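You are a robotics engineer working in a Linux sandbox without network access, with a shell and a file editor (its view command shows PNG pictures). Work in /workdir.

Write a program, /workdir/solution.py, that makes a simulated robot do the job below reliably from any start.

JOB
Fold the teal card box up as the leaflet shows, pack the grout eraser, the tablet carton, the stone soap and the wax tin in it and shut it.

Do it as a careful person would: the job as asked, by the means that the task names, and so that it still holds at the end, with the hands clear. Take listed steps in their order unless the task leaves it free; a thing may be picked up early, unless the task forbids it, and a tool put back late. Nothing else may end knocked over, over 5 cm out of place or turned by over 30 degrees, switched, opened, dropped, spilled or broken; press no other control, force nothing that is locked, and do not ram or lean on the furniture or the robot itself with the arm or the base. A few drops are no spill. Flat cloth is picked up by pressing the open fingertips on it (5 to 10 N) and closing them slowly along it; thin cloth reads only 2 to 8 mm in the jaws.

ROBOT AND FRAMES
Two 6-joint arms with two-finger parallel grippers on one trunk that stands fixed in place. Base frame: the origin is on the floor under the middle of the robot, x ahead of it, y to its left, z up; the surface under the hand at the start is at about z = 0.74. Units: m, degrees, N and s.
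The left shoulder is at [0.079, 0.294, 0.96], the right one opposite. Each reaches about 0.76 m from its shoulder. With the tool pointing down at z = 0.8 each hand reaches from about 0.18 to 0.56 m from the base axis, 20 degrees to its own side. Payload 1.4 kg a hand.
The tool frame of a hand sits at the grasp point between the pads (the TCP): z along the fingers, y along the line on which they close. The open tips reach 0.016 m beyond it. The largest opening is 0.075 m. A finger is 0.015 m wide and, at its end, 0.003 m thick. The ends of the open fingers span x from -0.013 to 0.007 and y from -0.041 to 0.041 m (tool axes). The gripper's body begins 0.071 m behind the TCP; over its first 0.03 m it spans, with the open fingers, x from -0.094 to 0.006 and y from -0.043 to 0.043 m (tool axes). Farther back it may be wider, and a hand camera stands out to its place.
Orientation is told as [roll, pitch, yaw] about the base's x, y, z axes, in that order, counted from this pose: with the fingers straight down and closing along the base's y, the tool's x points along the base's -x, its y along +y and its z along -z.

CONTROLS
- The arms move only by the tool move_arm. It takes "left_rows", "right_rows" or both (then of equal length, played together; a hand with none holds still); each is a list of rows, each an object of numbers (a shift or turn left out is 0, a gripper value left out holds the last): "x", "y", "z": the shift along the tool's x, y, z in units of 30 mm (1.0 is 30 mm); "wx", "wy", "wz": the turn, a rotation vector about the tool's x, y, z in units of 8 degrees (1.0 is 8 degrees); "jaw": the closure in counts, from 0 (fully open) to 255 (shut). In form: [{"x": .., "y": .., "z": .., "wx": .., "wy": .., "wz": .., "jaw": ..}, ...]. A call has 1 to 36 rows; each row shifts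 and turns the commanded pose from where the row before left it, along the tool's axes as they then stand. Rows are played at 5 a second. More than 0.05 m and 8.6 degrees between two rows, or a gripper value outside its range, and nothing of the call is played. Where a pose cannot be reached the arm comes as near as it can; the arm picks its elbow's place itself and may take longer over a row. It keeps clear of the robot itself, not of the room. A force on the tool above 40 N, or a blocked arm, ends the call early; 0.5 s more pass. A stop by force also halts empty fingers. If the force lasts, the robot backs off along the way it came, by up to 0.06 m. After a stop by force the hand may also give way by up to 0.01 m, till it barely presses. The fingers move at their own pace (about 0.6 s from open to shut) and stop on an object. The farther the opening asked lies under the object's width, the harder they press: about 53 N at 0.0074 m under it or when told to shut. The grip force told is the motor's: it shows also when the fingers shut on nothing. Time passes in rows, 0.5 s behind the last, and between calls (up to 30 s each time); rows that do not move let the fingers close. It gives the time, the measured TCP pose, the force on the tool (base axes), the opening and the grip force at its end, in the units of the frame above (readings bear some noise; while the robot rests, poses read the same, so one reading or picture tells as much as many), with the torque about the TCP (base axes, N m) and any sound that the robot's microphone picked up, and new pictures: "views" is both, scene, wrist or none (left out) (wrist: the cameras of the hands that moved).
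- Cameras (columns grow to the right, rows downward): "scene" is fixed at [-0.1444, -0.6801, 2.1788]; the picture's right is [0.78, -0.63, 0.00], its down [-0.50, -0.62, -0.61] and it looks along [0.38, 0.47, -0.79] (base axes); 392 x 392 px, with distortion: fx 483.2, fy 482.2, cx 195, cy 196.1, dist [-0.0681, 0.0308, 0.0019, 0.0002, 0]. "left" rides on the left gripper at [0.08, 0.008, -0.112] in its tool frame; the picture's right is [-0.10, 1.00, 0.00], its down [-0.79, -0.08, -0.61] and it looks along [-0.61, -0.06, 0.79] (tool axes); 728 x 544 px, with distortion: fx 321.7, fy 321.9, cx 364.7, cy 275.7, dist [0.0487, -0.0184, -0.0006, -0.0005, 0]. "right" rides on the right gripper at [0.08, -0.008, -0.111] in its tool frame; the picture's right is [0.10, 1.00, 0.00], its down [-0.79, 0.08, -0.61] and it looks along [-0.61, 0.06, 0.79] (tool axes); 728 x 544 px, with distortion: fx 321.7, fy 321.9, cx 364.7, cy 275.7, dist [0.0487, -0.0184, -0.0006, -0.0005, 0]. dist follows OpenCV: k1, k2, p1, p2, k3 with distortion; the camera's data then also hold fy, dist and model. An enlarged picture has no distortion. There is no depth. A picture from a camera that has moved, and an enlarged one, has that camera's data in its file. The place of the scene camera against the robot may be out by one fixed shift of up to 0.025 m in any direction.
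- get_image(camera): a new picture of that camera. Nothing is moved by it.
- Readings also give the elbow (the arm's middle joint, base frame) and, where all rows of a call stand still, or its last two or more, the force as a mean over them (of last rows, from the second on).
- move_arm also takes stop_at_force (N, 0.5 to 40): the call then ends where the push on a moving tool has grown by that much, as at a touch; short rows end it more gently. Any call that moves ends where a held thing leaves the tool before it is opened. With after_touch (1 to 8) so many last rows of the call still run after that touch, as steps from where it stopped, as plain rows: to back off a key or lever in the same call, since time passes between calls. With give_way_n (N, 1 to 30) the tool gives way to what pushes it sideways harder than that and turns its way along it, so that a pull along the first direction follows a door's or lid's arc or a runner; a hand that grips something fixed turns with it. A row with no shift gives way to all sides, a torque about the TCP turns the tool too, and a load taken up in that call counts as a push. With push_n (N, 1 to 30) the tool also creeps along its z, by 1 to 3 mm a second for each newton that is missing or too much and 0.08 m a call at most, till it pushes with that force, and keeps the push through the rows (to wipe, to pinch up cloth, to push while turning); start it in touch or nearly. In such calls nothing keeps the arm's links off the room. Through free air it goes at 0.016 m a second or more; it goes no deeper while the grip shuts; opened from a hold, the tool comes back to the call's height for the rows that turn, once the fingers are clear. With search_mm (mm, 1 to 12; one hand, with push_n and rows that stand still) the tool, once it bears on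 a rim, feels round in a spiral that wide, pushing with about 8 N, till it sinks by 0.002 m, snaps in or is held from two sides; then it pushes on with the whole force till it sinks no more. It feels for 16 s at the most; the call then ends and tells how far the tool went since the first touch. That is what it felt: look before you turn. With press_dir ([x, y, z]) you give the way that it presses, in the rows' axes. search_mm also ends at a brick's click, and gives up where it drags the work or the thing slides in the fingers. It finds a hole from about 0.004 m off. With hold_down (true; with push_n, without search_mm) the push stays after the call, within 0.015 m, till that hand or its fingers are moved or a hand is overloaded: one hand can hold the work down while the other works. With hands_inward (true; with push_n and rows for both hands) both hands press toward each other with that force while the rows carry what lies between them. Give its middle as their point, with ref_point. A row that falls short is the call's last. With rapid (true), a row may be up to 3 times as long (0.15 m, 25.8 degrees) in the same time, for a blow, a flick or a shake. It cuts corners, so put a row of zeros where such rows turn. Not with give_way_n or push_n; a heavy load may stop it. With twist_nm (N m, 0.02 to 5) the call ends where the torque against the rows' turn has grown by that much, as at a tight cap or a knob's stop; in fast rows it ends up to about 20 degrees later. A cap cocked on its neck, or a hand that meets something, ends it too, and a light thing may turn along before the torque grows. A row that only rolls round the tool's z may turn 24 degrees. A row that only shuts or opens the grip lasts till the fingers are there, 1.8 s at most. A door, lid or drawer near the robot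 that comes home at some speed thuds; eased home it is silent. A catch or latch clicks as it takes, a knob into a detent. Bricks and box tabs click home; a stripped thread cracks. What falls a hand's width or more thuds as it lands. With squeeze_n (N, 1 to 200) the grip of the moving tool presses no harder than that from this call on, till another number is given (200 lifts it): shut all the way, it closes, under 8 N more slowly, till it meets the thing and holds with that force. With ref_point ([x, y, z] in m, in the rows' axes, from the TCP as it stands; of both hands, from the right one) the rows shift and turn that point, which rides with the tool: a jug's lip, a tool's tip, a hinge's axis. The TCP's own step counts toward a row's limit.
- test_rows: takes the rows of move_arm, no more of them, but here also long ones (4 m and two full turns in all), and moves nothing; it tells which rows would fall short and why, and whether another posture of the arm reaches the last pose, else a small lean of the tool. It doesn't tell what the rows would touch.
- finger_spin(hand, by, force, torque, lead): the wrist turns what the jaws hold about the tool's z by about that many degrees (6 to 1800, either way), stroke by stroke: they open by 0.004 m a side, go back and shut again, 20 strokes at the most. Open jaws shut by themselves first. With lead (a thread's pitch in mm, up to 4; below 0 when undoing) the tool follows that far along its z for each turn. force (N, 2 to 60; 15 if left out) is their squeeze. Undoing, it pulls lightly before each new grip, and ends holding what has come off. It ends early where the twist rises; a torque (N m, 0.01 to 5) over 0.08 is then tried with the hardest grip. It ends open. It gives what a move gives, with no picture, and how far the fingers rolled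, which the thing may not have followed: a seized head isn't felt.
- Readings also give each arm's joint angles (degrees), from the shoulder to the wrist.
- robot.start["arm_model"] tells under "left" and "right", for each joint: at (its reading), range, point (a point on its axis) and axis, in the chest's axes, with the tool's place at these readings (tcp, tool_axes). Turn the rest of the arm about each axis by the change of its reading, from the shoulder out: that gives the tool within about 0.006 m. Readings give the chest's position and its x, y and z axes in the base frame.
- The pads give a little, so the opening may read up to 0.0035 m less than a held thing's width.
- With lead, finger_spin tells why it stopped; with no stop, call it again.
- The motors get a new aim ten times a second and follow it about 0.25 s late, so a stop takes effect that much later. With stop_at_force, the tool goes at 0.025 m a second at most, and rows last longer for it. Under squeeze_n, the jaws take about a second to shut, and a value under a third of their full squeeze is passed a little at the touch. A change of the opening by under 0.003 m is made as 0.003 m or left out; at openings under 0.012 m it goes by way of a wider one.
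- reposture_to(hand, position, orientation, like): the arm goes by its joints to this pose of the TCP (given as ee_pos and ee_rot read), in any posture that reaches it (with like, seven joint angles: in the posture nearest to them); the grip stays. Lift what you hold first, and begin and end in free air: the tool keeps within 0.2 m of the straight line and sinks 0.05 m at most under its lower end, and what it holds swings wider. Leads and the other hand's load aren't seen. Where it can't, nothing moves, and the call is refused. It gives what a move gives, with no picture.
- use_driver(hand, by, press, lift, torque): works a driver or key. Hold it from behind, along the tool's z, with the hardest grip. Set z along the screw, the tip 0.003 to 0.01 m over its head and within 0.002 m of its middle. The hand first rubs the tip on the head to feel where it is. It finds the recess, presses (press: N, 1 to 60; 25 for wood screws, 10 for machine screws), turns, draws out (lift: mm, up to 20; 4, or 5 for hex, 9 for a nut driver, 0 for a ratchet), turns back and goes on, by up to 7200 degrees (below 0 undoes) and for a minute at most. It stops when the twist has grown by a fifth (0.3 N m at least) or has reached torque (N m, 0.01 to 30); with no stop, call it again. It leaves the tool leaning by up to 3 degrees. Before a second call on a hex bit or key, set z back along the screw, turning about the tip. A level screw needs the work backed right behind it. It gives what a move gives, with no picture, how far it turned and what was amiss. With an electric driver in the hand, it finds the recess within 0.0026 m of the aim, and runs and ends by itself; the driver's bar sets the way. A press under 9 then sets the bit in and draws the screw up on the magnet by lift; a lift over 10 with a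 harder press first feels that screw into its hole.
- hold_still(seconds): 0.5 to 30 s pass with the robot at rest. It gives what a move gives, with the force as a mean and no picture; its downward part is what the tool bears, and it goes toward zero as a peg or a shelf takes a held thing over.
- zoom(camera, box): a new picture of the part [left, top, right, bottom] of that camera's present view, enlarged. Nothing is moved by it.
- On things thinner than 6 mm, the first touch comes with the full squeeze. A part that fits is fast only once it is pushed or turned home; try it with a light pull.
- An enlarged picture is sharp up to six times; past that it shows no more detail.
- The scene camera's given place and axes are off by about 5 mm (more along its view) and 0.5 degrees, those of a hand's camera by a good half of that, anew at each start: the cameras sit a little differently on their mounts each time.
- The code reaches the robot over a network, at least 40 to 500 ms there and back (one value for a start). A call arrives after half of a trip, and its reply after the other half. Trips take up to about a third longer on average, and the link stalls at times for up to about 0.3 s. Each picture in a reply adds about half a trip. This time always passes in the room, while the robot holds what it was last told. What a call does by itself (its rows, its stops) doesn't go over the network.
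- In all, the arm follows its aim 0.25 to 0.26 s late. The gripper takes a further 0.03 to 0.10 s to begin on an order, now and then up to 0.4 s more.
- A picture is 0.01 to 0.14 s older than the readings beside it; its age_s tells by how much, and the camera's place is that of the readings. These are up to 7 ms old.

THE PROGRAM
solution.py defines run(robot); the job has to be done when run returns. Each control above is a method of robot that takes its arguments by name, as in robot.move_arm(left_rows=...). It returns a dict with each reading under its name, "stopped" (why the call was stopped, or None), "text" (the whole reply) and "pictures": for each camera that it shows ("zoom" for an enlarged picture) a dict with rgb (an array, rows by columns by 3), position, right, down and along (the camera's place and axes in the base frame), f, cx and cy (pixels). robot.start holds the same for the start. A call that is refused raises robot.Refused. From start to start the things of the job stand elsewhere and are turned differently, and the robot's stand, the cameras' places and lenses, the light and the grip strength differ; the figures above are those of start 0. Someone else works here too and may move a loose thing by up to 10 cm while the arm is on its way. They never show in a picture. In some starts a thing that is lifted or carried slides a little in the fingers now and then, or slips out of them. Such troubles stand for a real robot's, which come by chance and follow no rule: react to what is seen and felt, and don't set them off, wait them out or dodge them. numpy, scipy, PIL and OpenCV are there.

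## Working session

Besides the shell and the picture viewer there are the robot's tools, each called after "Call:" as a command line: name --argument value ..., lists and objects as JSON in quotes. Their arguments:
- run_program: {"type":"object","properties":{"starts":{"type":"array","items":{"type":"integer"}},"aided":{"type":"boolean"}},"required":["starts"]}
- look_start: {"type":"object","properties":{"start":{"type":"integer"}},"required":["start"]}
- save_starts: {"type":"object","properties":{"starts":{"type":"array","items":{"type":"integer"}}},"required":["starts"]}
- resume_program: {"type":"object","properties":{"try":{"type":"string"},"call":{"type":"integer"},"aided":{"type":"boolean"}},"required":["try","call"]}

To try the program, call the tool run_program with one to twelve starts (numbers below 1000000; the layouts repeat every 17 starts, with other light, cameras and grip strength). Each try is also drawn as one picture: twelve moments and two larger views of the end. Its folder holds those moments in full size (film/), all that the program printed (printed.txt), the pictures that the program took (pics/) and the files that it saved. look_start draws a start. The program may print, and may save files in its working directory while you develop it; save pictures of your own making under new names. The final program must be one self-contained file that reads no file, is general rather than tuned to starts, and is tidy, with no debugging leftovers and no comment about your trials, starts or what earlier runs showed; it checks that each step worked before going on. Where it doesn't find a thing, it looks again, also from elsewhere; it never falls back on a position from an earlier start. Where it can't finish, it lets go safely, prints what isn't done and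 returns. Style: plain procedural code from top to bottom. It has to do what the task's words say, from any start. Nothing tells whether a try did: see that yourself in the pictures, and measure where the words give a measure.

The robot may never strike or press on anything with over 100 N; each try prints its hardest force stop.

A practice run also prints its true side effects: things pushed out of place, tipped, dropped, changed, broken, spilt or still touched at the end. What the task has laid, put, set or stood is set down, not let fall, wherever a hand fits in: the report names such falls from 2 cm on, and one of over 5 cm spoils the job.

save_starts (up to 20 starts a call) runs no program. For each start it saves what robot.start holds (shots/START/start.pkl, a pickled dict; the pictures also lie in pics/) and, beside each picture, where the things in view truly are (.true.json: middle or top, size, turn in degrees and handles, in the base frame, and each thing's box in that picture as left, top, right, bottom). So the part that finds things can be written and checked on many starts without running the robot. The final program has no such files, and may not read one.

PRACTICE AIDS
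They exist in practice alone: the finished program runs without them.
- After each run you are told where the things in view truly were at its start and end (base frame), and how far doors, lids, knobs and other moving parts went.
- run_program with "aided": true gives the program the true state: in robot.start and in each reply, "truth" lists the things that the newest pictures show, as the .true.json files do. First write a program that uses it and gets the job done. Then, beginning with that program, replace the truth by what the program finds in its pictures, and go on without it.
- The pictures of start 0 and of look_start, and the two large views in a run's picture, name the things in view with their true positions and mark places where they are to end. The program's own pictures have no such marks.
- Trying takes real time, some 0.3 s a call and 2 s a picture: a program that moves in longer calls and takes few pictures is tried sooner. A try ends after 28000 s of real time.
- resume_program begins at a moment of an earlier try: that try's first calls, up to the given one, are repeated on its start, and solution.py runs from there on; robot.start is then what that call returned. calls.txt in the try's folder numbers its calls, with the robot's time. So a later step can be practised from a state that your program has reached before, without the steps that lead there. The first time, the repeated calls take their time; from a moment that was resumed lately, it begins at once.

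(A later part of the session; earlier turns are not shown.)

Call:
run_program --starts '[102,103,105,108,109,111,112,113,114,115,117,118]' --aided true

```text
start 102: the program ran to its end; ended at 1018 s after 426 calls; force stops 1, the hardest at 40 N; side effects: none; picture: runs/052_start102/film.png
truly, at the start (base frame, m): teal card box middle [0.411, 0.209, 0.741], turned -112.0 degrees; grout eraser middle [0.47, -0.054, 0.753], turned -101.0 degrees; teal card box inside top [0.413, 0.208, 0.743], turned -112.0 degrees; tablet carton middle [0.381, -0.138, 0.753], turned -101.0 degrees; stone soap middle [0.451, -0.152, 0.753], turned -101.0 degrees; wax tin middle [0.399, -0.04, 0.753], turned 169.0 degrees; teal card box right front ear middle [0.285, 0.142, 0.741], turned to -0.0 degrees (shut 90.0, open 0.0); teal card box front wall middle [0.329, 0.242, 0.741], turned to -0.0 degrees (shut 90.0, open 0.0); teal card box right side middle [0.37, 0.108, 0.741], turned to 0.0 degrees (shut 90.0, open 0.0); teal card box wall top middle [0.305, 0.252, 0.741], turned to -0.0 degrees (shut 90.0, open 0.0); grey goods tray middle [0.425, -0.096, 0.746], turned 169.0 degrees; teal card box inner wall middle [0.281, 0.262, 0.741], turned to -0.0 degrees (shut 90.0, open 0.0); teal card box right back ear middle [0.452, 0.074, 0.741], turned to 0.0 degrees (shut 90.0, open 0.0); teal card box back wall middle [0.494, 0.175, 0.741], turned to -0.0 degrees (shut 90.0, open 0.0); teal card box left front ear middle [0.368, 0.344, 0.741], turned to -0.0 degrees (shut 90.0, open 0.0); teal card box left side middle [0.453, 0.31, 0.741], turned to 0.0 degrees (shut 90.0, open 0.0)
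truly, at the end (base frame, m): teal card box inside top [0.362, 0.13, 0.743], turned 0.0 degrees; teal card box back wall middle [0.362, 0.196, 0.764], turned to 87.4 degrees (shut 90.0, open 0.0); teal card box right back ear middle [0.424, 0.191, 0.764], turned to 89.4 degrees (shut 90.0, open 0.0); teal card box lid middle [0.362, 0.135, 0.783], turned to 95.4 degrees (shut 90.0, open 0.0); teal card box left lid wing middle [0.28, 0.133, 0.767], turned to 90.1 degrees (shut 90.0, open 0.0); teal card box left side middle [0.276, 0.128, 0.764], turned to 90.2 degrees (shut 90.0, open 0.0); teal card box right lid wing middle [0.444, 0.133, 0.767], turned to 92.3 degrees (shut 90.0, open 0.0); teal card box right side middle [0.449, 0.128, 0.764], turned to 89.7 degrees (shut 90.0, open 0.0); teal card box wall top middle [0.362, 0.064, 0.787], turned to 82.0 degrees (shut 90.0, open 0.0); teal card box lid flap middle [0.362, 0.073, 0.762], turned to 84.3 degrees (shut 90.0, open 0.0); grey goods tray middle [0.424, -0.095, 0.746], turned 169.0 degrees; teal card box inner wall middle [0.362, 0.068, 0.765], turned to 97.0 degrees (shut 90.0, open 0.0); teal card box front wall middle [0.362, 0.061, 0.764], turned to 89.4 degrees (shut 90.0, open 0.0)
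truly, parts that move: teal card box right front ear turns from 90 (shut) to 0 (open) degrees: -0 at the start, -26.8 to 153 on the way, 89.6 at the end; teal card box front wall turns from 90 (shut) to 0 (open) degrees: -0 at the start, -1.4 to 91.7 on the way, 89.4 at the end; teal card box right side turns from 90 (shut) to 0 (open) degrees: 0 at the start, 0 to 147.4 on the way, 89.7 at the end; teal card box wall top turns from 90 (shut) to 0 (open) degrees: -0 at the start, -0.2 to 95.3 on the way, 82 at the end; teal card box inner wall turns from 90 (shut) to 0 (open) degrees: -0 at the start, -0 to 111.1 on the way, 97 at the end; teal card box right back ear turns from 90 (shut) to 0 (open) degrees: 0 at the start, -27.3 to 151.8 on the way, 89.4 at the end; teal card box back wall turns from 90 (shut) to 0 (open) degrees: -0 at the start, -0.3 to 90.6 on the way, 87.4 at the end; teal card box left front ear turns from 90 (shut) to 0 (open) degrees: -0 at the start, -25 to 156.2 on the way, 89.6 at the end

start 103: the program ran to its end; ended at 1032 s after 460 calls; force stops 1, the hardest at 40 N; side effects: none; picture: runs/052_start103/film.png
truly, at the start (base frame, m): teal card box middle [0.42, 0.203, 0.741], turned -64.0 degrees; grout eraser middle [0.568, -0.175, 0.753], turned 175.0 degrees; teal card box inside top [0.421, 0.204, 0.743], turned -64.0 degrees; tablet carton middle [0.475, -0.095, 0.753], turned 175.0 degrees; stone soap middle [0.469, -0.167, 0.753], turned 175.0 degrees; wax tin middle [0.574, -0.104, 0.753], turned 85.0 degrees; teal card box inner wall middle [0.293, 0.143, 0.741], turned to 0.0 degrees (shut 90.0, open 0.0); teal card box wall top middle [0.316, 0.154, 0.741], turned to -0.0 degrees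 (shut 90.0, open 0.0); teal card box right front ear middle [0.384, 0.065, 0.741], turned to -0.0 degrees (shut 90.0, open 0.0); teal card box front wall middle [0.339, 0.165, 0.741], turned to -0.0 degrees (shut 90.0, open 0.0); teal card box right side middle [0.467, 0.105, 0.741], turned to 0.0 degrees (shut 90.0, open 0.0); teal card box left front ear middle [0.29, 0.262, 0.741], turned to -0.0 degrees (shut 90.0, open 0.0); teal card box left side middle [0.373, 0.302, 0.741], turned to 0.0 degrees (shut 90.0, open 0.0); teal card box right back ear middle [0.547, 0.143, 0.741], turned to 0.0 degrees (shut 90.0, open 0.0); teal card box back wall middle [0.5, 0.242, 0.741], turned to -0.0 degrees (shut 90.0, open 0.0); teal card box left back ear middle [0.453, 0.34, 0.741], turned to 0.0 degrees (shut 90.0, open 0.0)
truly, at the end (base frame, m): teal card box inside top [0.354, 0.141, 0.743], turned 0.0 degrees; teal card box back wall middle [0.354, 0.207, 0.764], turned to 87.4 degrees (shut 90.0, open 0.0); teal card box right back ear middle [0.415, 0.202, 0.764], turned to 89.5 degrees (shut 90.0, open 0.0); teal card box lid middle [0.354, 0.146, 0.784], turned to 95.1 degrees (shut 90.0, open 0.0); teal card box left lid wing middle [0.273, 0.145, 0.767], turned to 93.9 degrees (shut 90.0, open 0.0); teal card box left side middle [0.267, 0.14, 0.764], turned to 89.7 degrees (shut 90.0, open 0.0); teal card box right lid wing middle [0.435, 0.144, 0.767], turned to 92.1 degrees (shut 90.0, open 0.0); teal card box right side middle [0.44, 0.139, 0.764], turned to 89.7 degrees (shut 90.0, open 0.0); teal card box wall top middle [0.353, 0.076, 0.787], turned to 85.0 degrees (shut 90.0, open 0.0); teal card box inner wall middle [0.353, 0.08, 0.765], turned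 to 94.0 degrees (shut 90.0, open 0.0); teal card box front wall middle [0.353, 0.072, 0.764], turned to 89.4 degrees (shut 90.0, open 0.0); grey goods tray middle [0.522, -0.136, 0.746], turned 85.0 degrees
truly, parts that move: teal card box inner wall turns from 90 (shut) to 0 (open) degrees: 0 at the start, 0 to 110.4 on the way, 94 at the end; teal card box wall top turns from 90 (shut) to 0 (open) degrees: -0 at the start, -0.1 to 98.5 on the way, 85 at the end; teal card box right front ear turns from 90 (shut) to 0 (open) degrees: -0 at the start, -23.7 to 148.8 on the way, 89.6 at the end; teal card box front wall turns from 90 (shut) to 0 (open) degrees: -0 at the start, -1 to 90.7 on the way, 89.4 at the end; teal card box right side turns from 90 (shut) to 0 (open) degrees: 0 at the start, 0 to 146.4 on the way, 89.7 at the end; teal card box left front ear turns from 90 (shut) to 0 (open) degrees: -0 at the start, -29.4 to 158.3 on the way, 89.6 at the end; teal card box left side turns from 90 (shut) to 0 (open) degrees: 0 at the start, 0 to 148.6 on the way, 89.7 at the end; teal card box right back ear turns from 90 (shut) to 0 (open) degrees: 0 at the start, -24.2 to 150.1 on the way, 89.5 at the end

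start 105: the program ran to its end; ended at 1112 s after 500 calls; force stops 0; side effects: none; picture: runs/052_start105/film.png
truly, at the start (base frame, m): teal card box middle [0.356, 0.309, 0.741], turned -6.0 degrees; grout eraser middle [0.328, 0.017, 0.753], turned 31.0 degrees; teal card box inside top [0.356, 0.31, 0.743], turned -6.0 degrees; tablet carton middle [0.45, 0.007, 0.753], turned 31.0 degrees; stone soap middle [0.413, 0.069, 0.753], turned 31.0 degrees; wax tin middle [0.365, -0.044, 0.753], turned -59.0 degrees; teal card box left side middle [0.248, 0.319, 0.741], turned to 0.0 degrees (shut 90.0, open 0.0); grey goods tray middle [0.389, 0.012, 0.746], turned -59.0 degrees; teal card box front wall middle [0.348, 0.22, 0.741], turned to -0.0 degrees (shut 90.0, open 0.0); teal card box back wall middle [0.365, 0.397, 0.741], turned to -0.0 degrees (shut 90.0, open 0.0); teal card box wall top middle [0.345, 0.194, 0.741], turned to -0.0 degrees (shut 90.0, open 0.0); teal card box left front ear middle [0.239, 0.228, 0.741], turned to -0.0 degrees (shut 90.0, open 0.0); teal card box left back ear middle [0.257, 0.407, 0.741], turned to 0.0 degrees (shut 90.0, open 0.0); teal card box inner wall middle [0.343, 0.169, 0.741], turned to 0.0 degrees (shut 90.0, open 0.0); teal card box right side middle [0.465, 0.298, 0.741], turned to 0.0 degrees (shut 90.0, open 0.0); teal card box right front ear middle [0.456, 0.207, 0.741], turned to -0.0 degrees (shut 90.0, open 0.0)
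truly, at the end (base frame, m): teal card box back wall middle [0.34, 0.317, 0.764], turned to 87.2 degrees (shut 90.0, open 0.0); teal card box right back ear middle [0.402, 0.322, 0.764], turned to 89.4 degrees (shut 90.0, open 0.0); teal card box lid middle [0.35, 0.257, 0.786], turned to 93.6 degrees (shut 90.0, open 0.0); teal card box left lid wing middle [0.27, 0.242, 0.769], turned to 91.9 degrees (shut 90.0, open 0.0); teal card box right lid wing middle [0.431, 0.267, 0.769], turned to 92.2 degrees (shut 90.0, open 0.0); teal card box left side middle [0.266, 0.236, 0.764], turned to 90.0 degrees (shut 90.0, open 0.0); teal card box right side middle [0.437, 0.264, 0.764], turned to 89.5 degrees (shut 90.0, open 0.0); teal card box wall top middle [0.361, 0.187, 0.787], turned to 86.3 degrees (shut 90.0, open 0.0); teal card box lid flap middle [0.36, 0.195, 0.766], turned to 85.9 degrees (shut 90.0, open 0.0); teal card box inner wall middle [0.36, 0.191, 0.765], turned to 92.8 degrees (shut 90.0, open 0.0); teal card box front wall middle [0.361, 0.184, 0.764], turned to 89.4 degrees (shut 90.0, open 0.0); teal card box right front ear middle [0.418, 0.196, 0.764], turned to 89.6 degrees (shut 90.0, open 0.0)
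truly, parts that move: teal card box left side turns from 90 (shut) to 0 (open) degrees: 0 at the start, 0 to 148 on the way, 90 at the end; teal card box front wall turns from 90 (shut) to 0 (open) degrees: -0 at the start, -1.2 to 90.7 on the way, 89.4 at the end; teal card box back wall turns from 90 (shut) to 0 (open) degrees: -0 at the start, -0.5 to 90.6 on the way, 87.2 at the end; teal card box wall top turns from 90 (shut) to 0 (open) degrees: -0 at the start, -0.2 to 98.4 on the way, 86.3 at the end; teal card box left front ear turns from 90 (shut) to 0 (open) degrees: -0 at the start, -27.8 to 155.8 on the way, 89.6 at the end; teal card box left back ear turns from 90 (shut) to 0 (open) degrees: 0 at the start, -27.8 to 157.1 on the way, 89.4 at the end; teal card box inner wall turns from 90 (shut) to 0 (open) degrees: 0 at the start, 0 to 108.4 on the way, 92.8 at the end; teal card box right side turns from 90 (shut) to 0 (open) degrees: 0 at the start, 0 to 147.9 on the way, 89.5 at the end

start 108: the program ran to its end; ended at 969 s after 414 calls; force stops 0; side effects: none; picture: runs/052_start108/film.png
truly, at the start (base frame, m): teal card box middle [0.367, -0.004, 0.741], turned -111.0 degrees; grout eraser middle [0.466, -0.254, 0.753], turned -9.0 degrees; teal card box inside top [0.369, -0.005, 0.743], turned -111.0 degrees; tablet carton middle [0.553, -0.34, 0.753], turned -9.0 degrees; stone soap middle [0.565, -0.269, 0.753], turned -9.0 degrees; wax tin middle [0.455, -0.325, 0.753], turned -99.0 degrees; teal card box wall top middle [0.26, 0.038, 0.741], turned to -0.0 degrees (shut 90.0, open 0.0); teal card box front wall middle [0.284, 0.028, 0.741], turned to -0.0 degrees (shut 90.0, open 0.0); teal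 card box inner wall middle [0.237, 0.047, 0.741], turned to 0.0 degrees (shut 90.0, open 0.0); teal card box right front ear middle [0.242, -0.072, 0.741], turned to -0.0 degrees (shut 90.0, open 0.0); teal card box left front ear middle [0.322, 0.131, 0.741], turned to -0.0 degrees (shut 90.0, open 0.0); teal card box right side middle [0.328, -0.106, 0.741], turned to 0.0 degrees (shut 90.0, open 0.0); teal card box left side middle [0.407, 0.097, 0.741], turned to 0.0 degrees (shut 90.0, open 0.0); teal card box back wall middle [0.451, -0.037, 0.741], turned to -0.0 degrees (shut 90.0, open 0.0); teal card box right back ear middle [0.41, -0.138, 0.741], turned to 0.0 degrees (shut 90.0, open 0.0); teal card box left back ear middle [0.49, 0.065, 0.741], turned to 0.0 degrees (shut 90.0, open 0.0)
truly, at the end (base frame, m): teal card box inside top [0.356, 0.142, 0.743], turned 0.0 degrees; teal card box back wall middle [0.356, 0.208, 0.764], turned to 87.4 degrees (shut 90.0, open 0.0); teal card box right back ear middle [0.417, 0.204, 0.764], turned to 89.4 degrees (shut 90.0, open 0.0); grey goods tray middle [0.509, -0.297, 0.746], turned -99.0 degrees; teal card box lid middle [0.356, 0.147, 0.784], turned to 95.0 degrees (shut 90.0, open 0.0); teal card box left lid wing middle [0.274, 0.145, 0.767], turned to 92.2 degrees (shut 90.0, open 0.0); teal card box left side middle [0.269, 0.14, 0.764], turned to 90.3 degrees (shut 90.0, open 0.0); teal card box right side middle [0.442, 0.14, 0.764], turned to 89.7 degrees (shut 90.0, open 0.0); teal card box wall top middle [0.356, 0.077, 0.787], turned to 81.7 degrees (shut 90.0, open 0.0); teal card box lid flap middle [0.356, 0.085, 0.763], turned to 84.7 degrees (shut 90.0, open 0.0); teal card box inner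 wall middle [0.356, 0.081, 0.765], turned to 97.3 degrees (shut 90.0, open 0.0); teal card box front wall middle [0.356, 0.073, 0.764], turned to 89.4 degrees (shut 90.0, open 0.0)
truly, parts that move: teal card box wall top turns from 90 (shut) to 0 (open) degrees: -0 at the start, -0.1 to 98.5 on the way, 81.7 at the end; teal card box front wall turns from 90 (shut) to 0 (open) degrees: -0 at the start, -1.2 to 90.7 on the way, 89.4 at the end; teal card box inner wall turns from 90 (shut) to 0 (open) degrees: 0 at the start, 0 to 110.2 on the way, 97.3 at the end; teal card box right front ear turns from 90 (shut) to 0 (open) degrees: -0 at the start, -27.8 to 147.9 on the way, 89.6 at the end; teal card box left front ear turns from 90 (shut) to 0 (open) degrees: -0 at the start, -27.8 to 158.7 on the way, 89.6 at the end; teal card box right side turns from 90 (shut) to 0 (open) degrees: 0 at the start, 0 to 147.9 on the way, 89.7 at the end; teal card box left side turns from 90 (shut) to 0 (open) degrees: 0 at the start, 0 to 147.9 on the way, 90.3 at the end; teal card box back wall turns from 90 (shut) to 0 (open) degrees: -0 at the start, -0.5 to 90.6 on the way, 87.4 at the end

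start 109: the program ran to its end; ended at 1003 s after 427 calls; force stops 0; side effects: none; picture: runs/052_start109/film.png
truly, at the start (base frame, m): teal card box middle [0.403, 0.191, 0.741], turned -11.0 degrees; grout eraser middle [0.405, -0.084, 0.753], turned 36.0 degrees; teal card box inside top [0.403, 0.192, 0.743], turned -11.0 degrees; tablet carton middle [0.528, -0.085, 0.753], turned 36.0 degrees; stone soap middle [0.486, -0.026, 0.753], turned 36.0 degrees; wax tin middle [0.446, -0.143, 0.753], turned -54.0 degrees; teal card box left front ear middle [0.279, 0.121, 0.741], turned to -0.0 degrees (shut 90.0, open 0.0); teal card box front wall middle [0.386, 0.103, 0.741], turned to -0.0 degrees (shut 90.0, open 0.0); teal card box wall top middle [0.381, 0.078, 0.741], turned to -0.0 degrees (shut 90.0, open 0.0); teal card box inner wall middle [0.377, 0.053, 0.741], turned to 0.0 degrees (shut 90.0, open 0.0); teal card box left side middle [0.296, 0.211, 0.741], turned to 0.0 degrees (shut 90.0, open 0.0); grey goods tray middle [0.466, -0.084, 0.746], turned -54.0 degrees; teal card box right front ear middle [0.493, 0.08, 0.741], turned to -0.0 degrees (shut 90.0, open 0.0); teal card box left back ear middle [0.313, 0.298, 0.741], turned to 0.0 degrees (shut 90.0, open 0.0); teal card box back wall middle [0.42, 0.278, 0.741], turned to -0.0 degrees (shut 90.0, open 0.0); teal card box right side middle [0.51, 0.17, 0.741], turned to 0.0 degrees (shut 90.0, open 0.0)
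truly, at the end (base frame, m): teal card box inside top [0.351, 0.133, 0.743], turned -2.0 degrees; teal card box back wall middle [0.353, 0.198, 0.764], turned to 87.4 degrees (shut 90.0, open 0.0); teal card box right back ear middle [0.414, 0.193, 0.764], turned to 89.6 degrees (shut 90.0, open 0.0); teal card box lid middle [0.351, 0.138, 0.784], turned to 95.2 degrees (shut 90.0, open 0.0); teal card box left lid wing middle [0.27, 0.138, 0.767], turned to 92.2 degrees (shut 90.0, open 0.0); teal card box left side middle [0.265, 0.133, 0.764], turned to 90.1 degrees (shut 90.0, open 0.0); teal card box right lid wing middle [0.433, 0.134, 0.767], turned to 92.1 degrees (shut 90.0, open 0.0); teal card box right side middle [0.438, 0.128, 0.764], turned to 89.7 degrees (shut 90.0, open 0.0); teal card box wall top middle [0.349, 0.067, 0.787], turned to 84.8 degrees (shut 90.0, open 0.0); teal card box inner wall middle [0.349, 0.071, 0.765], turned to 94.2 degrees (shut 90.0, open 0.0); teal card box front wall middle [0.349, 0.064, 0.764], turned to 89.4 degrees (shut 90.0, open 0.0)
truly, parts that move: teal card box left front ear turns from 90 (shut) to 0 (open) degrees: -0 at the start, -27.8 to 155.4 on the way, 89.6 at the end; teal card box front wall turns from 90 (shut) to 0 (open) degrees: -0 at the start, -1.2 to 90.6 on the way, 89.4 at the end; teal card box wall top turns from 90 (shut) to 0 (open) degrees: -0 at the start, -0.2 to 98.1 on the way, 84.8 at the end; teal card box inner wall turns from 90 (shut) to 0 (open) degrees: 0 at the start, 0 to 110.2 on the way, 94.2 at the end; teal card box left side turns from 90 (shut) to 0 (open) degrees: 0 at the start, 0 to 147.9 on the way, 90.1 at the end; teal card box right front ear turns from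 90 (shut) to 0 (open) degrees: -0 at the start, -27.8 to 152.6 on the way, 89.6 at the end; teal card box left back ear turns from 90 (shut) to 0 (open) degrees: 0 at the start, -27.8 to 156.4 on the way, 89.4 at the end; teal card box back wall turns from 90 (shut) to 0 (open) degrees: -0 at the start, -0.4 to 90.6 on the way, 87.4 at the end

start 111: the program ran to its end; ended at 967 s after 442 calls; force stops 0; side effects: none; picture: runs/052_start111/film.png
truly, at the start (base frame, m): teal card box middle [0.437, 0.148, 0.741], turned -102.0 degrees; grout eraser middle [0.354, -0.244, 0.753], turned 48.0 degrees; teal card box inside top [0.439, 0.148, 0.743], turned -102.0 degrees; tablet carton middle [0.475, -0.218, 0.753], turned 48.0 degrees; stone soap middle [0.422, -0.17, 0.753], turned 48.0 degrees; wax tin middle [0.408, -0.292, 0.753], turned -42.0 degrees; grey goods tray middle [0.415, -0.231, 0.746], turned -42.0 degrees; teal card box right front ear middle [0.325, 0.06, 0.741], turned to -0.0 degrees (shut 90.0, open 0.0); teal card box inner wall middle [0.299, 0.177, 0.741], turned to 0.0 degrees (shut 90.0, open 0.0); teal card box wall top middle [0.324, 0.172, 0.741], turned to -0.0 degrees (shut 90.0, open 0.0); teal card box front wall middle [0.35, 0.166, 0.741], turned to -0.0 degrees (shut 90.0, open 0.0); teal card box right side middle [0.415, 0.041, 0.741], turned to 0.0 degrees (shut 90.0, open 0.0); teal card box right back ear middle [0.502, 0.024, 0.741], turned to 0.0 degrees (shut 90.0, open 0.0); teal card box left front ear middle [0.369, 0.274, 0.741], turned to -0.0 degrees (shut 90.0, open 0.0); teal card box back wall middle [0.525, 0.13, 0.741], turned to -0.0 degrees (shut 90.0, open 0.0); teal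 card box left side middle [0.459, 0.255, 0.741], turned to 0.0 degrees (shut 90.0, open 0.0)
truly, at the end (base frame, m): teal card box middle [0.366, 0.129, 0.741], turned -1.0 degrees; teal card box back wall middle [0.368, 0.196, 0.764], turned to 87.3 degrees (shut 90.0, open 0.0); grey goods tray middle [0.411, -0.227, 0.746], turned -41.0 degrees; teal card box lid middle [0.366, 0.136, 0.786], turned to 93.4 degrees (shut 90.0, open 0.0); teal card box left lid wing middle [0.285, 0.135, 0.769], turned to 92.5 degrees (shut 90.0, open 0.0); teal card box left side middle [0.28, 0.131, 0.764], turned to 90.1 degrees (shut 90.0, open 0.0); teal card box right side middle [0.453, 0.127, 0.764], turned to 89.5 degrees (shut 90.0, open 0.0); teal card box wall top middle [0.365, 0.065, 0.787], turned to 83.1 degrees (shut 90.0, open 0.0); teal card box lid flap middle [0.365, 0.073, 0.767], turned to 86.2 degrees (shut 90.0, open 0.0); teal card box left front ear middle [0.307, 0.067, 0.764], turned to 89.6 degrees (shut 90.0, open 0.0); teal card box inner wall middle [0.365, 0.069, 0.765], turned to 95.9 degrees (shut 90.0, open 0.0); teal card box front wall middle [0.365, 0.062, 0.764], turned to 89.4 degrees (shut 90.0, open 0.0)
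truly, parts that move: teal card box right front ear turns from 90 (shut) to 0 (open) degrees: -0 at the start, -24.9 to 151.7 on the way, 89.6 at the end; teal card box inner wall turns from 90 (shut) to 0 (open) degrees: 0 at the start, 0 to 110.5 on the way, 95.9 at the end; teal card box wall top turns from 90 (shut) to 0 (open) degrees: -0 at the start, -0.2 to 98.4 on the way, 83.1 at the end; teal card box front wall turns from 90 (shut) to 0 (open) degrees: -0 at the start, -1.7 to 90.7 on the way, 89.4 at the end; teal card box right side turns from 90 (shut) to 0 (open) degrees: 0 at the start, 0 to 146.8 on the way, 89.5 at the end; teal card box right back ear turns from 90 (shut) to 0 (open) degrees: 0 at the start, -25.4 to 153.4 on the way, 89.5 at the end; teal card box left front ear turns from 90 (shut) to 0 (open) degrees: -0 at the start, -24.8 to 155.7 on the way, 89.6 at the end; teal card box back wall turns from 90 (shut) to 0 (open) degrees: -0 at the start, -0.3 to 90.6 on the way, 87.3 at the end

start 112: the program ran to its end; ended at 1013 s after 408 calls; force stops 1, the hardest at 40 N; side effects: none; picture: runs/052_start112/film.png
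truly, at the start (base frame, m): teal card box middle [0.511, 0.164, 0.741], turned -72.0 degrees; grout eraser middle [0.542, -0.214, 0.753], turned 136.0 degrees; teal card box inside top [0.512, 0.164, 0.743], turned -72.0 degrees; tablet carton middle [0.519, -0.093, 0.753], turned 136.0 degrees; stone soap middle [0.47, -0.145, 0.753], turned 136.0 degrees; wax tin middle [0.591, -0.162, 0.753], turned 46.0 degrees; teal card box inner wall middle [0.377, 0.119, 0.741], turned to 0.0 degrees (shut 90.0, open 0.0); teal card box wall top middle [0.402, 0.127, 0.741], turned to -0.0 degrees (shut 90.0, open 0.0); teal card box front wall middle [0.426, 0.135, 0.741], turned to -0.0 degrees (shut 90.0, open 0.0); teal card box left front ear middle [0.389, 0.238, 0.741], turned to -0.0 degrees (shut 90.0, open 0.0); teal card box right front ear middle [0.458, 0.031, 0.741], turned to -0.0 degrees (shut 90.0, open 0.0); grey goods tray middle [0.53, -0.154, 0.746], turned 46.0 degrees; teal card box left side middle [0.476, 0.267, 0.741], turned to 0.0 degrees (shut 90.0, open 0.0); teal card box right side middle [0.545, 0.06, 0.741], turned to 0.0 degrees (shut 90.0, open 0.0); teal card box back wall middle [0.596, 0.192, 0.741], turned to -0.0 degrees (shut 90.0, open 0.0); teal card box left back ear middle [0.56, 0.295, 0.741], turned to 0.0 degrees (shut 90.0, open 0.0)
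truly, at the end (base frame, m): teal card box inside top [0.368, 0.126, 0.743], turned -1.0 degrees; teal card box back wall middle [0.369, 0.192, 0.764], turned to 87.4 degrees (shut 90.0, open 0.0); teal card box right back ear middle [0.43, 0.186, 0.764], turned to 89.4 degrees (shut 90.0, open 0.0); teal card box lid middle [0.368, 0.131, 0.783], turned to 95.6 degrees (shut 90.0, open 0.0); teal card box left lid wing middle [0.287, 0.131, 0.766], turned to 93.4 degrees (shut 90.0, open 0.0); teal card box left side middle [0.281, 0.126, 0.764], turned to 90.9 degrees (shut 90.0, open 0.0); teal card box right lid wing middle [0.449, 0.128, 0.766], turned to 91.0 degrees (shut 90.0, open 0.0); teal card box right side middle [0.454, 0.122, 0.764], turned to 89.8 degrees (shut 90.0, open 0.0); teal card box wall top middle [0.366, 0.061, 0.787], turned to 86.1 degrees (shut 90.0, open 0.0); grey goods tray middle [0.53, -0.155, 0.746], turned 46.0 degrees; teal card box inner wall middle [0.366, 0.065, 0.765], turned to 93.0 degrees (shut 90.0, open 0.0); teal card box front wall middle [0.366, 0.057, 0.764], turned to 89.4 degrees (shut 90.0, open 0.0)
truly, parts that move: teal card box inner wall turns from 90 (shut) to 0 (open) degrees: 0 at the start, 0 to 110 on the way, 93 at the end; teal card box wall top turns from 90 (shut) to 0 (open) degrees: -0 at the start, -0.1 to 98.3 on the way, 86.1 at the end; teal card box front wall turns from 90 (shut) to 0 (open) degrees: -0 at the start, -1.8 to 90.7 on the way, 89.4 at the end; teal card box left front ear turns from 90 (shut) to 0 (open) degrees: -0 at the start, -28.3 to 157.1 on the way, 89.6 at the end; teal card box right front ear turns from 90 (shut) to 0 (open) degrees: -0 at the start, -25.5 to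 145.6 on the way, 89.6 at the end; teal card box left side turns from 90 (shut) to 0 (open) degrees: 0 at the start, 0 to 148.5 on the way, 90.9 at the end; teal card box right side turns from 90 (shut) to 0 (open) degrees: 0 at the start, 0 to 147 on the way, 89.8 at the end; teal card box back wall turns from 90 (shut) to 0 (open) degrees: -0 at the start, -0.8 to 90.6 on the way, 87.4 at the end

start 113: the program ran to its end; ended at 900 s after 377 calls; force stops 0; side effects: none; picture: runs/052_start113/film.png
truly, at the start (base frame, m): teal card box middle [0.435, 0.204, 0.741], turned -50.0 degrees; grout eraser middle [0.373, -0.137, 0.753], turned 49.0 degrees; teal card box inside top [0.437, 0.205, 0.743], turned -50.0 degrees; tablet carton middle [0.493, -0.109, 0.753], turned 49.0 degrees; stone soap middle [0.439, -0.062, 0.753], turned 49.0 degrees; wax tin middle [0.428, -0.185, 0.753], turned -41.0 degrees; teal card box inner wall middle [0.328, 0.113, 0.741], turned to 0.0 degrees (shut 90.0, open 0.0); teal card box wall top middle [0.348, 0.129, 0.741], turned to -0.0 degrees (shut 90.0, open 0.0); teal card box front wall middle [0.367, 0.146, 0.741], turned to -0.0 degrees (shut 90.0, open 0.0); teal card box left front ear middle [0.295, 0.227, 0.741], turned to -0.0 degrees (shut 90.0, open 0.0); teal card box right front ear middle [0.436, 0.062, 0.741], turned to -0.0 degrees (shut 90.0, open 0.0); teal card box left side middle [0.365, 0.287, 0.741], turned to 0.0 degrees (shut 90.0, open 0.0); teal card box right side middle [0.506, 0.121, 0.741], turned to 0.0 degrees (shut 90.0, open 0.0); teal card box back wall middle [0.503, 0.262, 0.741], turned to -0.0 degrees (shut 90.0, open 0.0); teal card box left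 back ear middle [0.432, 0.344, 0.741], turned to 0.0 degrees (shut 90.0, open 0.0); grey goods tray middle [0.433, -0.123, 0.746], turned -41.0 degrees
truly, at the end (base frame, m): teal card box middle [0.339, 0.156, 0.741], turned -4.0 degrees; grout eraser middle [0.373, -0.137, 0.753], turned 49.0 degrees; teal card box inside top [0.339, 0.158, 0.743], turned -4.0 degrees; tablet carton middle [0.493, -0.109, 0.753], turned 49.0 degrees; stone soap middle [0.439, -0.062, 0.753], turned 49.0 degrees; wax tin middle [0.428, -0.185, 0.753], turned -41.0 degrees; teal card box lid flap middle [0.355, 0.367, 0.858], turned to 10.1 degrees (shut 90.0, open 0.0); teal card box left lid wing middle [0.269, 0.305, 0.822], turned to 92.9 degrees (shut 90.0, open 0.0); teal card box lid middle [0.35, 0.307, 0.807], turned to 0.6 degrees (shut 90.0, open 0.0); teal card box right lid wing middle [0.431, 0.293, 0.822], turned to 91.8 degrees (shut 90.0, open 0.0); teal card box back wall middle [0.345, 0.241, 0.755], turned to 37.4 degrees (shut 90.0, open 0.0); teal card box left back ear middle [0.283, 0.224, 0.764], turned to 90.6 degrees (shut 90.0, open 0.0); teal card box right back ear middle [0.405, 0.216, 0.764], turned to 86.9 degrees (shut 90.0, open 0.0); teal card box left side middle [0.253, 0.163, 0.764], turned to 90.1 degrees (shut 90.0, open 0.0); teal card box right side middle [0.426, 0.15, 0.764], turned to 89.0 degrees (shut 90.0, open 0.0); teal card box wall top middle [0.335, 0.093, 0.787], turned to 85.6 degrees (shut 90.0, open 0.0)
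truly, parts that move: teal card box inner wall turns from 90 (shut) to 0 (open) degrees: 0 at the start, 0 to 110.9 on the way, 93.4 at the end; teal card box wall top turns from 90 (shut) to 0 (open) degrees: -0 at the start, -0.1 to 98.4 on the way, 85.6 at the end; teal card box front wall turns from 90 (shut) to 0 (open) degrees: -0 at the start, -0.5 to 90.7 on the way, 89.4 at the end; teal card box left front ear turns from 90 (shut) to 0 (open) degrees: -0 at the start, -27.8 to 155.8 on the way, 89.6 at the end; teal card box right front ear turns from 90 (shut) to 0 (open) degrees: -0 at the start, -27.8 to 151.7 on the way, 89.6 at the end; teal card box left side turns from 90 (shut) to 0 (open) degrees: 0 at the start, 0 to 148 on the way, 90.1 at the end; teal card box right side turns from 90 (shut) to 0 (open) degrees: 0 at the start, -0.1 to 148 on the way, 89 at the end; teal card box back wall turns from 90 (shut) to 0 (open) degrees: -0 at the start, -0.6 to 90.6 on the way, 37.4 at the end

start 114: the program ran to its end; ended at 1128 s after 499 calls; force stops 1, the hardest at 40 N; side effects: none; picture: runs/052_start114/film.png
truly, at the start (base frame, m): teal card box middle [0.414, 0.162, 0.741], turned 29.0 degrees; grout eraser middle [0.261, -0.152, 0.753], turned 54.0 degrees; teal card box inside top [0.413, 0.164, 0.743], turned 29.0 degrees; tablet carton middle [0.378, -0.113, 0.753], turned 54.0 degrees; stone soap middle [0.319, -0.071, 0.753], turned 54.0 degrees; wax tin middle [0.319, -0.194, 0.753], turned -36.0 degrees; grey goods tray middle [0.319, -0.133, 0.746], turned -36.0 degrees; teal card box left side middle [0.319, 0.109, 0.741], turned to 0.0 degrees (shut 90.0, open 0.0); teal card box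 left back ear middle [0.276, 0.187, 0.741], turned to 0.0 degrees (shut 90.0, open 0.0); teal card box left front ear middle [0.363, 0.029, 0.741], turned to -0.0 degrees (shut 90.0, open 0.0); teal card box back wall middle [0.371, 0.24, 0.741], turned to -0.0 degrees (shut 90.0, open 0.0); teal card box left lid wing middle [0.242, 0.268, 0.741], turned to 0.0 degrees (shut 90.0, open 0.0); teal card box front wall middle [0.457, 0.084, 0.741], turned to -0.0 degrees (shut 90.0, open 0.0); teal card box wall top middle [0.47, 0.061, 0.741], turned to -0.0 degrees (shut 90.0, open 0.0); teal card box lid middle [0.33, 0.314, 0.741], turned to -0.0 degrees (shut 90.0, open 0.0); teal card box inner wall middle [0.482, 0.039, 0.741], turned to 0.0 degrees (shut 90.0, open 0.0)
truly, at the end (base frame, m): teal card box inside top [0.355, 0.138, 0.743], turned -1.0 degrees; teal card box back wall middle [0.357, 0.204, 0.764], turned to 88.4 degrees (shut 90.0, open 0.0); teal card box right back ear middle [0.418, 0.199, 0.764], turned to 89.4 degrees (shut 90.0, open 0.0); teal card box lid middle [0.356, 0.143, 0.783], turned to 94.7 degrees (shut 90.0, open 0.0); teal card box left lid wing middle [0.275, 0.142, 0.766], turned to 94.0 degrees (shut 90.0, open 0.0); teal card box left side middle [0.269, 0.138, 0.764], turned to 90.2 degrees (shut 90.0, open 0.0); grey goods tray middle [0.318, -0.133, 0.746], turned -36.0 degrees; teal card box right lid wing middle [0.437, 0.14, 0.766], turned to 90.7 degrees (shut 90.0, open 0.0); teal card box right side middle [0.442, 0.135, 0.764], turned to 89.6 degrees (shut 90.0, open 0.0); teal card box wall top middle [0.354, 0.073, 0.787], turned to 84.1 degrees (shut 90.0, open 0.0); teal card box inner wall middle [0.355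, 0.077, 0.765], turned to 94.9 degrees (shut 90.0, open 0.0); teal card box front wall middle [0.354, 0.07, 0.764], turned to 89.4 degrees (shut 90.0, open 0.0)
truly, parts that move: teal card box left side turns from 90 (shut) to 0 (open) degrees: 0 at the start, 0 to 148.1 on the way, 90.2 at the end; teal card box left back ear turns from 90 (shut) to 0 (open) degrees: 0 at the start, -27.8 to 157.4 on the way, 90.8 at the end; teal card box left front ear turns from 90 (shut) to 0 (open) degrees: -0 at the start, -27.8 to 159.9 on the way, 89.6 at the end; teal card box back wall turns from 90 (shut) to 0 (open) degrees: -0 at the start, -0.8 to 90.6 on the way, 88.4 at the end; teal card box left lid wing turns from 90 (shut) to 0 (open) degrees: 0 at the start, 0 to 157 on the way, 94 at the end; teal card box front wall turns from 90 (shut) to 0 (open) degrees: -0 at the start, -1.6 to 90.7 on the way, 89.4 at the end; teal card box wall top turns from 90 (shut) to 0 (open) degrees: -0 at the start, -0.1 to 98.6 on the way, 84.1 at the end; teal card box lid turns from 90 (shut) to 0 (open) degrees: -0 at the start, -1.9 to 94.7 on the way, 94.7 at the end

start 115: the program ran to its end; ended at 1142 s after 491 calls; force stops 0; side effects: none; picture: runs/052_start115/film.png
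truly, at the start (base frame, m): teal card box middle [0.477, 0.055, 0.741], turned 54.0 degrees; grout eraser middle [0.534, -0.337, 0.753], turned 142.0 degrees; teal card box inside top [0.476, 0.056, 0.743], turned 54.0 degrees; tablet carton middle [0.499, -0.219, 0.753], turned 142.0 degrees; stone soap middle [0.455, -0.276, 0.753], turned 142.0 degrees; wax tin middle [0.578, -0.28, 0.753], turned 52.0 degrees; teal card box left lid wing middle [0.276, 0.077, 0.741], turned to 0.0 degrees (shut 90.0, open 0.0); teal card box left back ear middle [0.341, 0.018, 0.741], turned to 0.0 degrees (shut 90.0, open 0.0); teal card box lid middle [0.336, 0.156, 0.741], turned to -0.0 degrees (shut 90.0, open 0.0); teal card box lid flap middle [0.272, 0.202, 0.741], turned to 0.0 degrees (shut 90.0, open 0.0); teal card box back wall middle [0.405, 0.107, 0.741], turned to -0.0 degrees (shut 90.0, open 0.0); teal card box left side middle [0.413, -0.034, 0.741], turned to 0.0 degrees (shut 90.0, open 0.0); grey goods tray middle [0.516, -0.278, 0.746], turned 52.0 degrees; teal card box right lid wing middle [0.392, 0.238, 0.741], turned to 0.0 degrees (shut 90.0, open 0.0); teal card box right back ear middle [0.469, 0.195, 0.741], turned to 0.0 degrees (shut 90.0, open 0.0); teal card box left front ear middle [0.488, -0.087, 0.741], turned to -0.0 degrees (shut 90.0, open 0.0)
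truly, at the end (base frame, m): teal card box middle [0.36, 0.133, 0.741], turned -3.0 degrees; teal card box inside top [0.36, 0.135, 0.743], turned -3.0 degrees; teal card box left back ear middle [0.302, 0.2, 0.764], turned to 89.5 degrees (shut 90.0, open 0.0); teal card box back wall middle [0.364, 0.201, 0.764], turned to 87.4 degrees (shut 90.0, open 0.0); teal card box lid middle [0.36, 0.14, 0.784], turned to 94.8 degrees (shut 90.0, open 0.0); teal card box left lid wing middle [0.279, 0.143, 0.767], turned to 92.7 degrees (shut 90.0, open 0.0); grey goods tray middle [0.516, -0.279, 0.746], turned 53.0 degrees; teal card box left side middle [0.273, 0.138, 0.764], turned to 90.0 degrees (shut 90.0, open 0.0); teal card box right lid wing middle [0.441, 0.133, 0.767], turned to 91.7 degrees (shut 90.0, open 0.0); teal card box right side middle [0.446, 0.128, 0.764], turned to 89.7 degrees (shut 90.0, open 0.0); teal card box wall top middle [0.356, 0.07, 0.787], turned to 84.4 degrees (shut 90.0, open 0.0); teal card box lid flap middle [0.357, 0.078, 0.764], turned to 84.9 degrees (shut 90.0, open 0.0); teal card box left front ear middle [0.298, 0.073, 0.764], turned to 89.6 degrees (shut 90.0, open 0.0); teal card box inner wall middle [0.356, 0.073, 0.765], turned to 94.6 degrees (shut 90.0, open 0.0); teal card box front wall middle [0.356, 0.066, 0.764], turned to 89.4 degrees (shut 90.0, open 0.0)
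truly, parts that move: teal card box left lid wing turns from 90 (shut) to 0 (open) degrees: 0 at the start, 0 to 155.2 on the way, 92.7 at the end; teal card box left back ear turns from 90 (shut) to 0 (open) degrees: 0 at the start, -27.8 to 156.2 on the way, 89.5 at the end; teal card box lid turns from 90 (shut) to 0 (open) degrees: -0 at the start, -0.9 to 94.8 on the way, 94.8 at the end; teal card box lid flap turns from 90 (shut) to 0 (open) degrees: 0 at the start, 0 to 116.5 on the way, 84.9 at the end; teal card box back wall turns from 90 (shut) to 0 (open) degrees: -0 at the start, -0.3 to 90.6 on the way, 87.4 at the end; teal card box left side turns from 90 (shut) to 0 (open) degrees: 0 at the start, 0 to 147.8 on the way, 90 at the end; teal card box right lid wing turns from 90 (shut) to 0 (open) degrees: 0 at the start, 0 to 155 on the way, 91.7 at the end; teal card box right back ear turns from 90 (shut) to 0 (open) degrees: 0 at the start, -27.8 to 154.7 on the way, 89.5 at the end

start 117: the program ran to its end; ended at 1007 s after 404 calls; force stops 0; side effects: none; picture: runs/052_start117/film.png
truly, at the start (base frame, m): teal card box middle [0.504, 0.168, 0.741], turned -43.0 degrees; grout eraser middle [0.511, -0.138, 0.753], turned -177.0 degrees; teal card box inside top [0.505, 0.169, 0.743], turned -43.0 degrees; tablet carton middle [0.407, -0.071, 0.753], turned -177.0 degrees; stone soap middle [0.411, -0.143, 0.753], turned -177.0 degrees; wax tin middle [0.507, -0.066, 0.753], turned 93.0 degrees; teal card box left front ear middle [0.362, 0.175, 0.741], turned to -0.0 degrees (shut 90.0, open 0.0); teal card box inner wall middle [0.408, 0.065, 0.741], turned to 0.0 degrees (shut 90.0, open 0.0);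 teal card box wall top middle [0.425, 0.084, 0.741], turned to -0.0 degrees (shut 90.0, open 0.0); teal card box front wall middle [0.443, 0.103, 0.741], turned to -0.0 degrees (shut 90.0, open 0.0); teal card box left side middle [0.425, 0.242, 0.741], turned to 0.0 degrees (shut 90.0, open 0.0); grey goods tray middle [0.459, -0.104, 0.746], turned 93.0 degrees; teal card box right front ear middle [0.521, 0.026, 0.741], turned to -0.0 degrees (shut 90.0, open 0.0); teal card box left back ear middle [0.485, 0.307, 0.741], turned to 0.0 degrees (shut 90.0, open 0.0); teal card box back wall middle [0.565, 0.233, 0.741], turned to -0.0 degrees (shut 90.0, open 0.0); teal card box right side middle [0.584, 0.093, 0.741], turned to 0.0 degrees (shut 90.0, open 0.0)
truly, at the end (base frame, m): teal card box inside top [0.362, 0.141, 0.743], turned 0.0 degrees; teal card box left back ear middle [0.302, 0.202, 0.763], turned to 91.0 degrees (shut 90.0, open 0.0); teal card box back wall middle [0.362, 0.206, 0.764], turned to 89.5 degrees (shut 90.0, open 0.0); teal card box lid middle [0.362, 0.144, 0.783], turned to 93.5 degrees (shut 90.0, open 0.0); teal card box left lid wing middle [0.281, 0.143, 0.766], turned to 93.5 degrees (shut 90.0, open 0.0); teal card box left side middle [0.276, 0.139, 0.764], turned to 91.1 degrees (shut 90.0, open 0.0); teal card box right lid wing middle [0.444, 0.143, 0.766], turned to 89.5 degrees (shut 90.0, open 0.0); teal card box right side middle [0.449, 0.139, 0.764], turned to 89.5 degrees (shut 90.0, open 0.0); teal card box wall top middle [0.362, 0.075, 0.787], turned to 85.5 degrees (shut 90.0, open 0.0); teal card box inner wall middle [0.362, 0.079, 0.765], turned to 93.5 degrees (shut 90.0, open 0.0); teal card box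 front wall middle [0.362, 0.072, 0.764], turned to 89.4 degrees (shut 90.0, open 0.0); grey goods tray middle [0.459, -0.106, 0.746], turned 93.0 degrees
truly, parts that move: teal card box left front ear turns from 90 (shut) to 0 (open) degrees: -0 at the start, -27.4 to 155.5 on the way, 89.6 at the end; teal card box inner wall turns from 90 (shut) to 0 (open) degrees: 0 at the start, 0 to 110.7 on the way, 93.5 at the end; teal card box wall top turns from 90 (shut) to 0 (open) degrees: -0 at the start, -0.2 to 98.4 on the way, 85.5 at the end; teal card box front wall turns from 90 (shut) to 0 (open) degrees: -0 at the start, -1.3 to 90.7 on the way, 89.4 at the end; teal card box left side turns from 90 (shut) to 0 (open) degrees: 0 at the start, 0 to 147.6 on the way, 91.1 at the end; teal card box right front ear turns from 90 (shut) to 0 (open) degrees: -0 at the start, -27.8 to 154.6 on the way, 89.6 at the end; teal card box left back ear turns from 90 (shut) to 0 (open) degrees: 0 at the start, -27.8 to 156.8 on the way, 91 at the end; teal card box back wall turns from 90 (shut) to 0 (open) degrees: -0 at the start, -0.7 to 90.6 on the way, 89.5 at the end

start 118: the program ran to its end; ended at 974 s after 431 calls; force stops 0; side effects: none; picture: runs/052_start118/film.png
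truly, at the start (base frame, m): teal card box middle [0.44, 0.21, 0.741], turned -42.0 degrees; grout eraser middle [0.377, -0.04, 0.753], turned -85.0 degrees; teal card box inside top [0.441, 0.212, 0.743], turned -42.0 degrees; tablet carton middle [0.315, -0.147, 0.753], turned -85.0 degrees; stone soap middle [0.386, -0.14, 0.753], turned -85.0 degrees; wax tin middle [0.305, -0.047, 0.753], turned -175.0 degrees; teal card box left front ear middle [0.297, 0.215, 0.741], turned to -0.0 degrees (shut 90.0, open 0.0); teal card box left side middle [0.359, 0.284, 0.741], turned to 0.0 degrees (shut 90.0, open 0.0); teal card box front wall middle [0.38, 0.144, 0.741], turned to -0.0 degrees (shut 90.0, open 0.0); teal card box wall top middle [0.362, 0.125, 0.741], turned to -0.0 degrees (shut 90.0, open 0.0); teal card box inner wall middle [0.345, 0.106, 0.741], turned to 0.0 degrees (shut 90.0, open 0.0); teal card box left back ear middle [0.418, 0.349, 0.741], turned to 0.0 degrees (shut 90.0, open 0.0); teal card box back wall middle [0.499, 0.277, 0.741], turned to -0.0 degrees (shut 90.0, open 0.0); teal card box right front ear middle [0.459, 0.069, 0.741], turned to -0.0 degrees (shut 90.0, open 0.0); teal card box right side middle [0.521, 0.137, 0.741], turned to 0.0 degrees (shut 90.0, open 0.0); teal card box left lid wing middle [0.484, 0.407, 0.741], turned to 0.0 degrees (shut 90.0, open 0.0)
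truly, at the end (base frame, m): teal card box middle [0.375, 0.131, 0.741], turned -1.0 degrees; teal card box inside top [0.375, 0.132, 0.743], turned -1.0 degrees; teal card box left back ear middle [0.315, 0.195, 0.764], turned to 89.6 degrees (shut 90.0, open 0.0); teal card box back wall middle [0.376, 0.198, 0.764], turned to 87.3 degrees (shut 90.0, open 0.0); teal card box lid middle [0.375, 0.138, 0.785], turned to 94.3 degrees (shut 90.0, open 0.0); teal card box left lid wing middle [0.293, 0.137, 0.768], turned to 92.1 degrees (shut 90.0, open 0.0); teal card box left side middle [0.288, 0.132, 0.764], turned to 90.5 degrees (shut 90.0, open 0.0); teal card box right side middle [0.461, 0.129, 0.764], turned to 89.6 degrees (shut 90.0, open 0.0); teal card box wall top middle [0.373, 0.067, 0.787], turned to 86.1 degrees (shut 90.0, open 0.0); grey goods tray middle [0.346, -0.089, 0.746], turned -174.0 degrees; teal card box lid flap middle [0.373, 0.075, 0.765], turned to 85.3 degrees (shut 90.0, open 0.0); teal card box inner wall middle [0.373, 0.071, 0.765], turned to 93.0 degrees (shut 90.0, open 0.0); teal card box front wall middle [0.373, 0.064, 0.764], turned to 89.4 degrees (shut 90.0, open 0.0)
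truly, parts that move: teal card box left front ear turns from 90 (shut) to 0 (open) degrees: -0 at the start, -24.6 to 157.7 on the way, 89.6 at the end; teal card box left side turns from 90 (shut) to 0 (open) degrees: 0 at the start, 0 to 146.7 on the way, 90.5 at the end; teal card box front wall turns from 90 (shut) to 0 (open) degrees: -0 at the start, -1.3 to 90.7 on the way, 89.4 at the end; teal card box wall top turns from 90 (shut) to 0 (open) degrees: -0 at the start, -0.2 to 98.4 on the way, 86.1 at the end; teal card box inner wall turns from 90 (shut) to 0 (open) degrees: 0 at the start, 0 to 109.9 on the way, 93 at the end; teal card box left back ear turns from 90 (shut) to 0 (open) degrees: 0 at the start, -25.1 to 156.5 on the way, 89.6 at the end; teal card box back wall turns from 90 (shut) to 0 (open) degrees: -0 at the start, -0.6 to 90.6 on the way, 87.3 at the end; teal card box right front ear turns from 90 (shut) to 0 (open) degrees: -0 at the start, -27.8 to 149.3 on the way, 89.6 at the end
```

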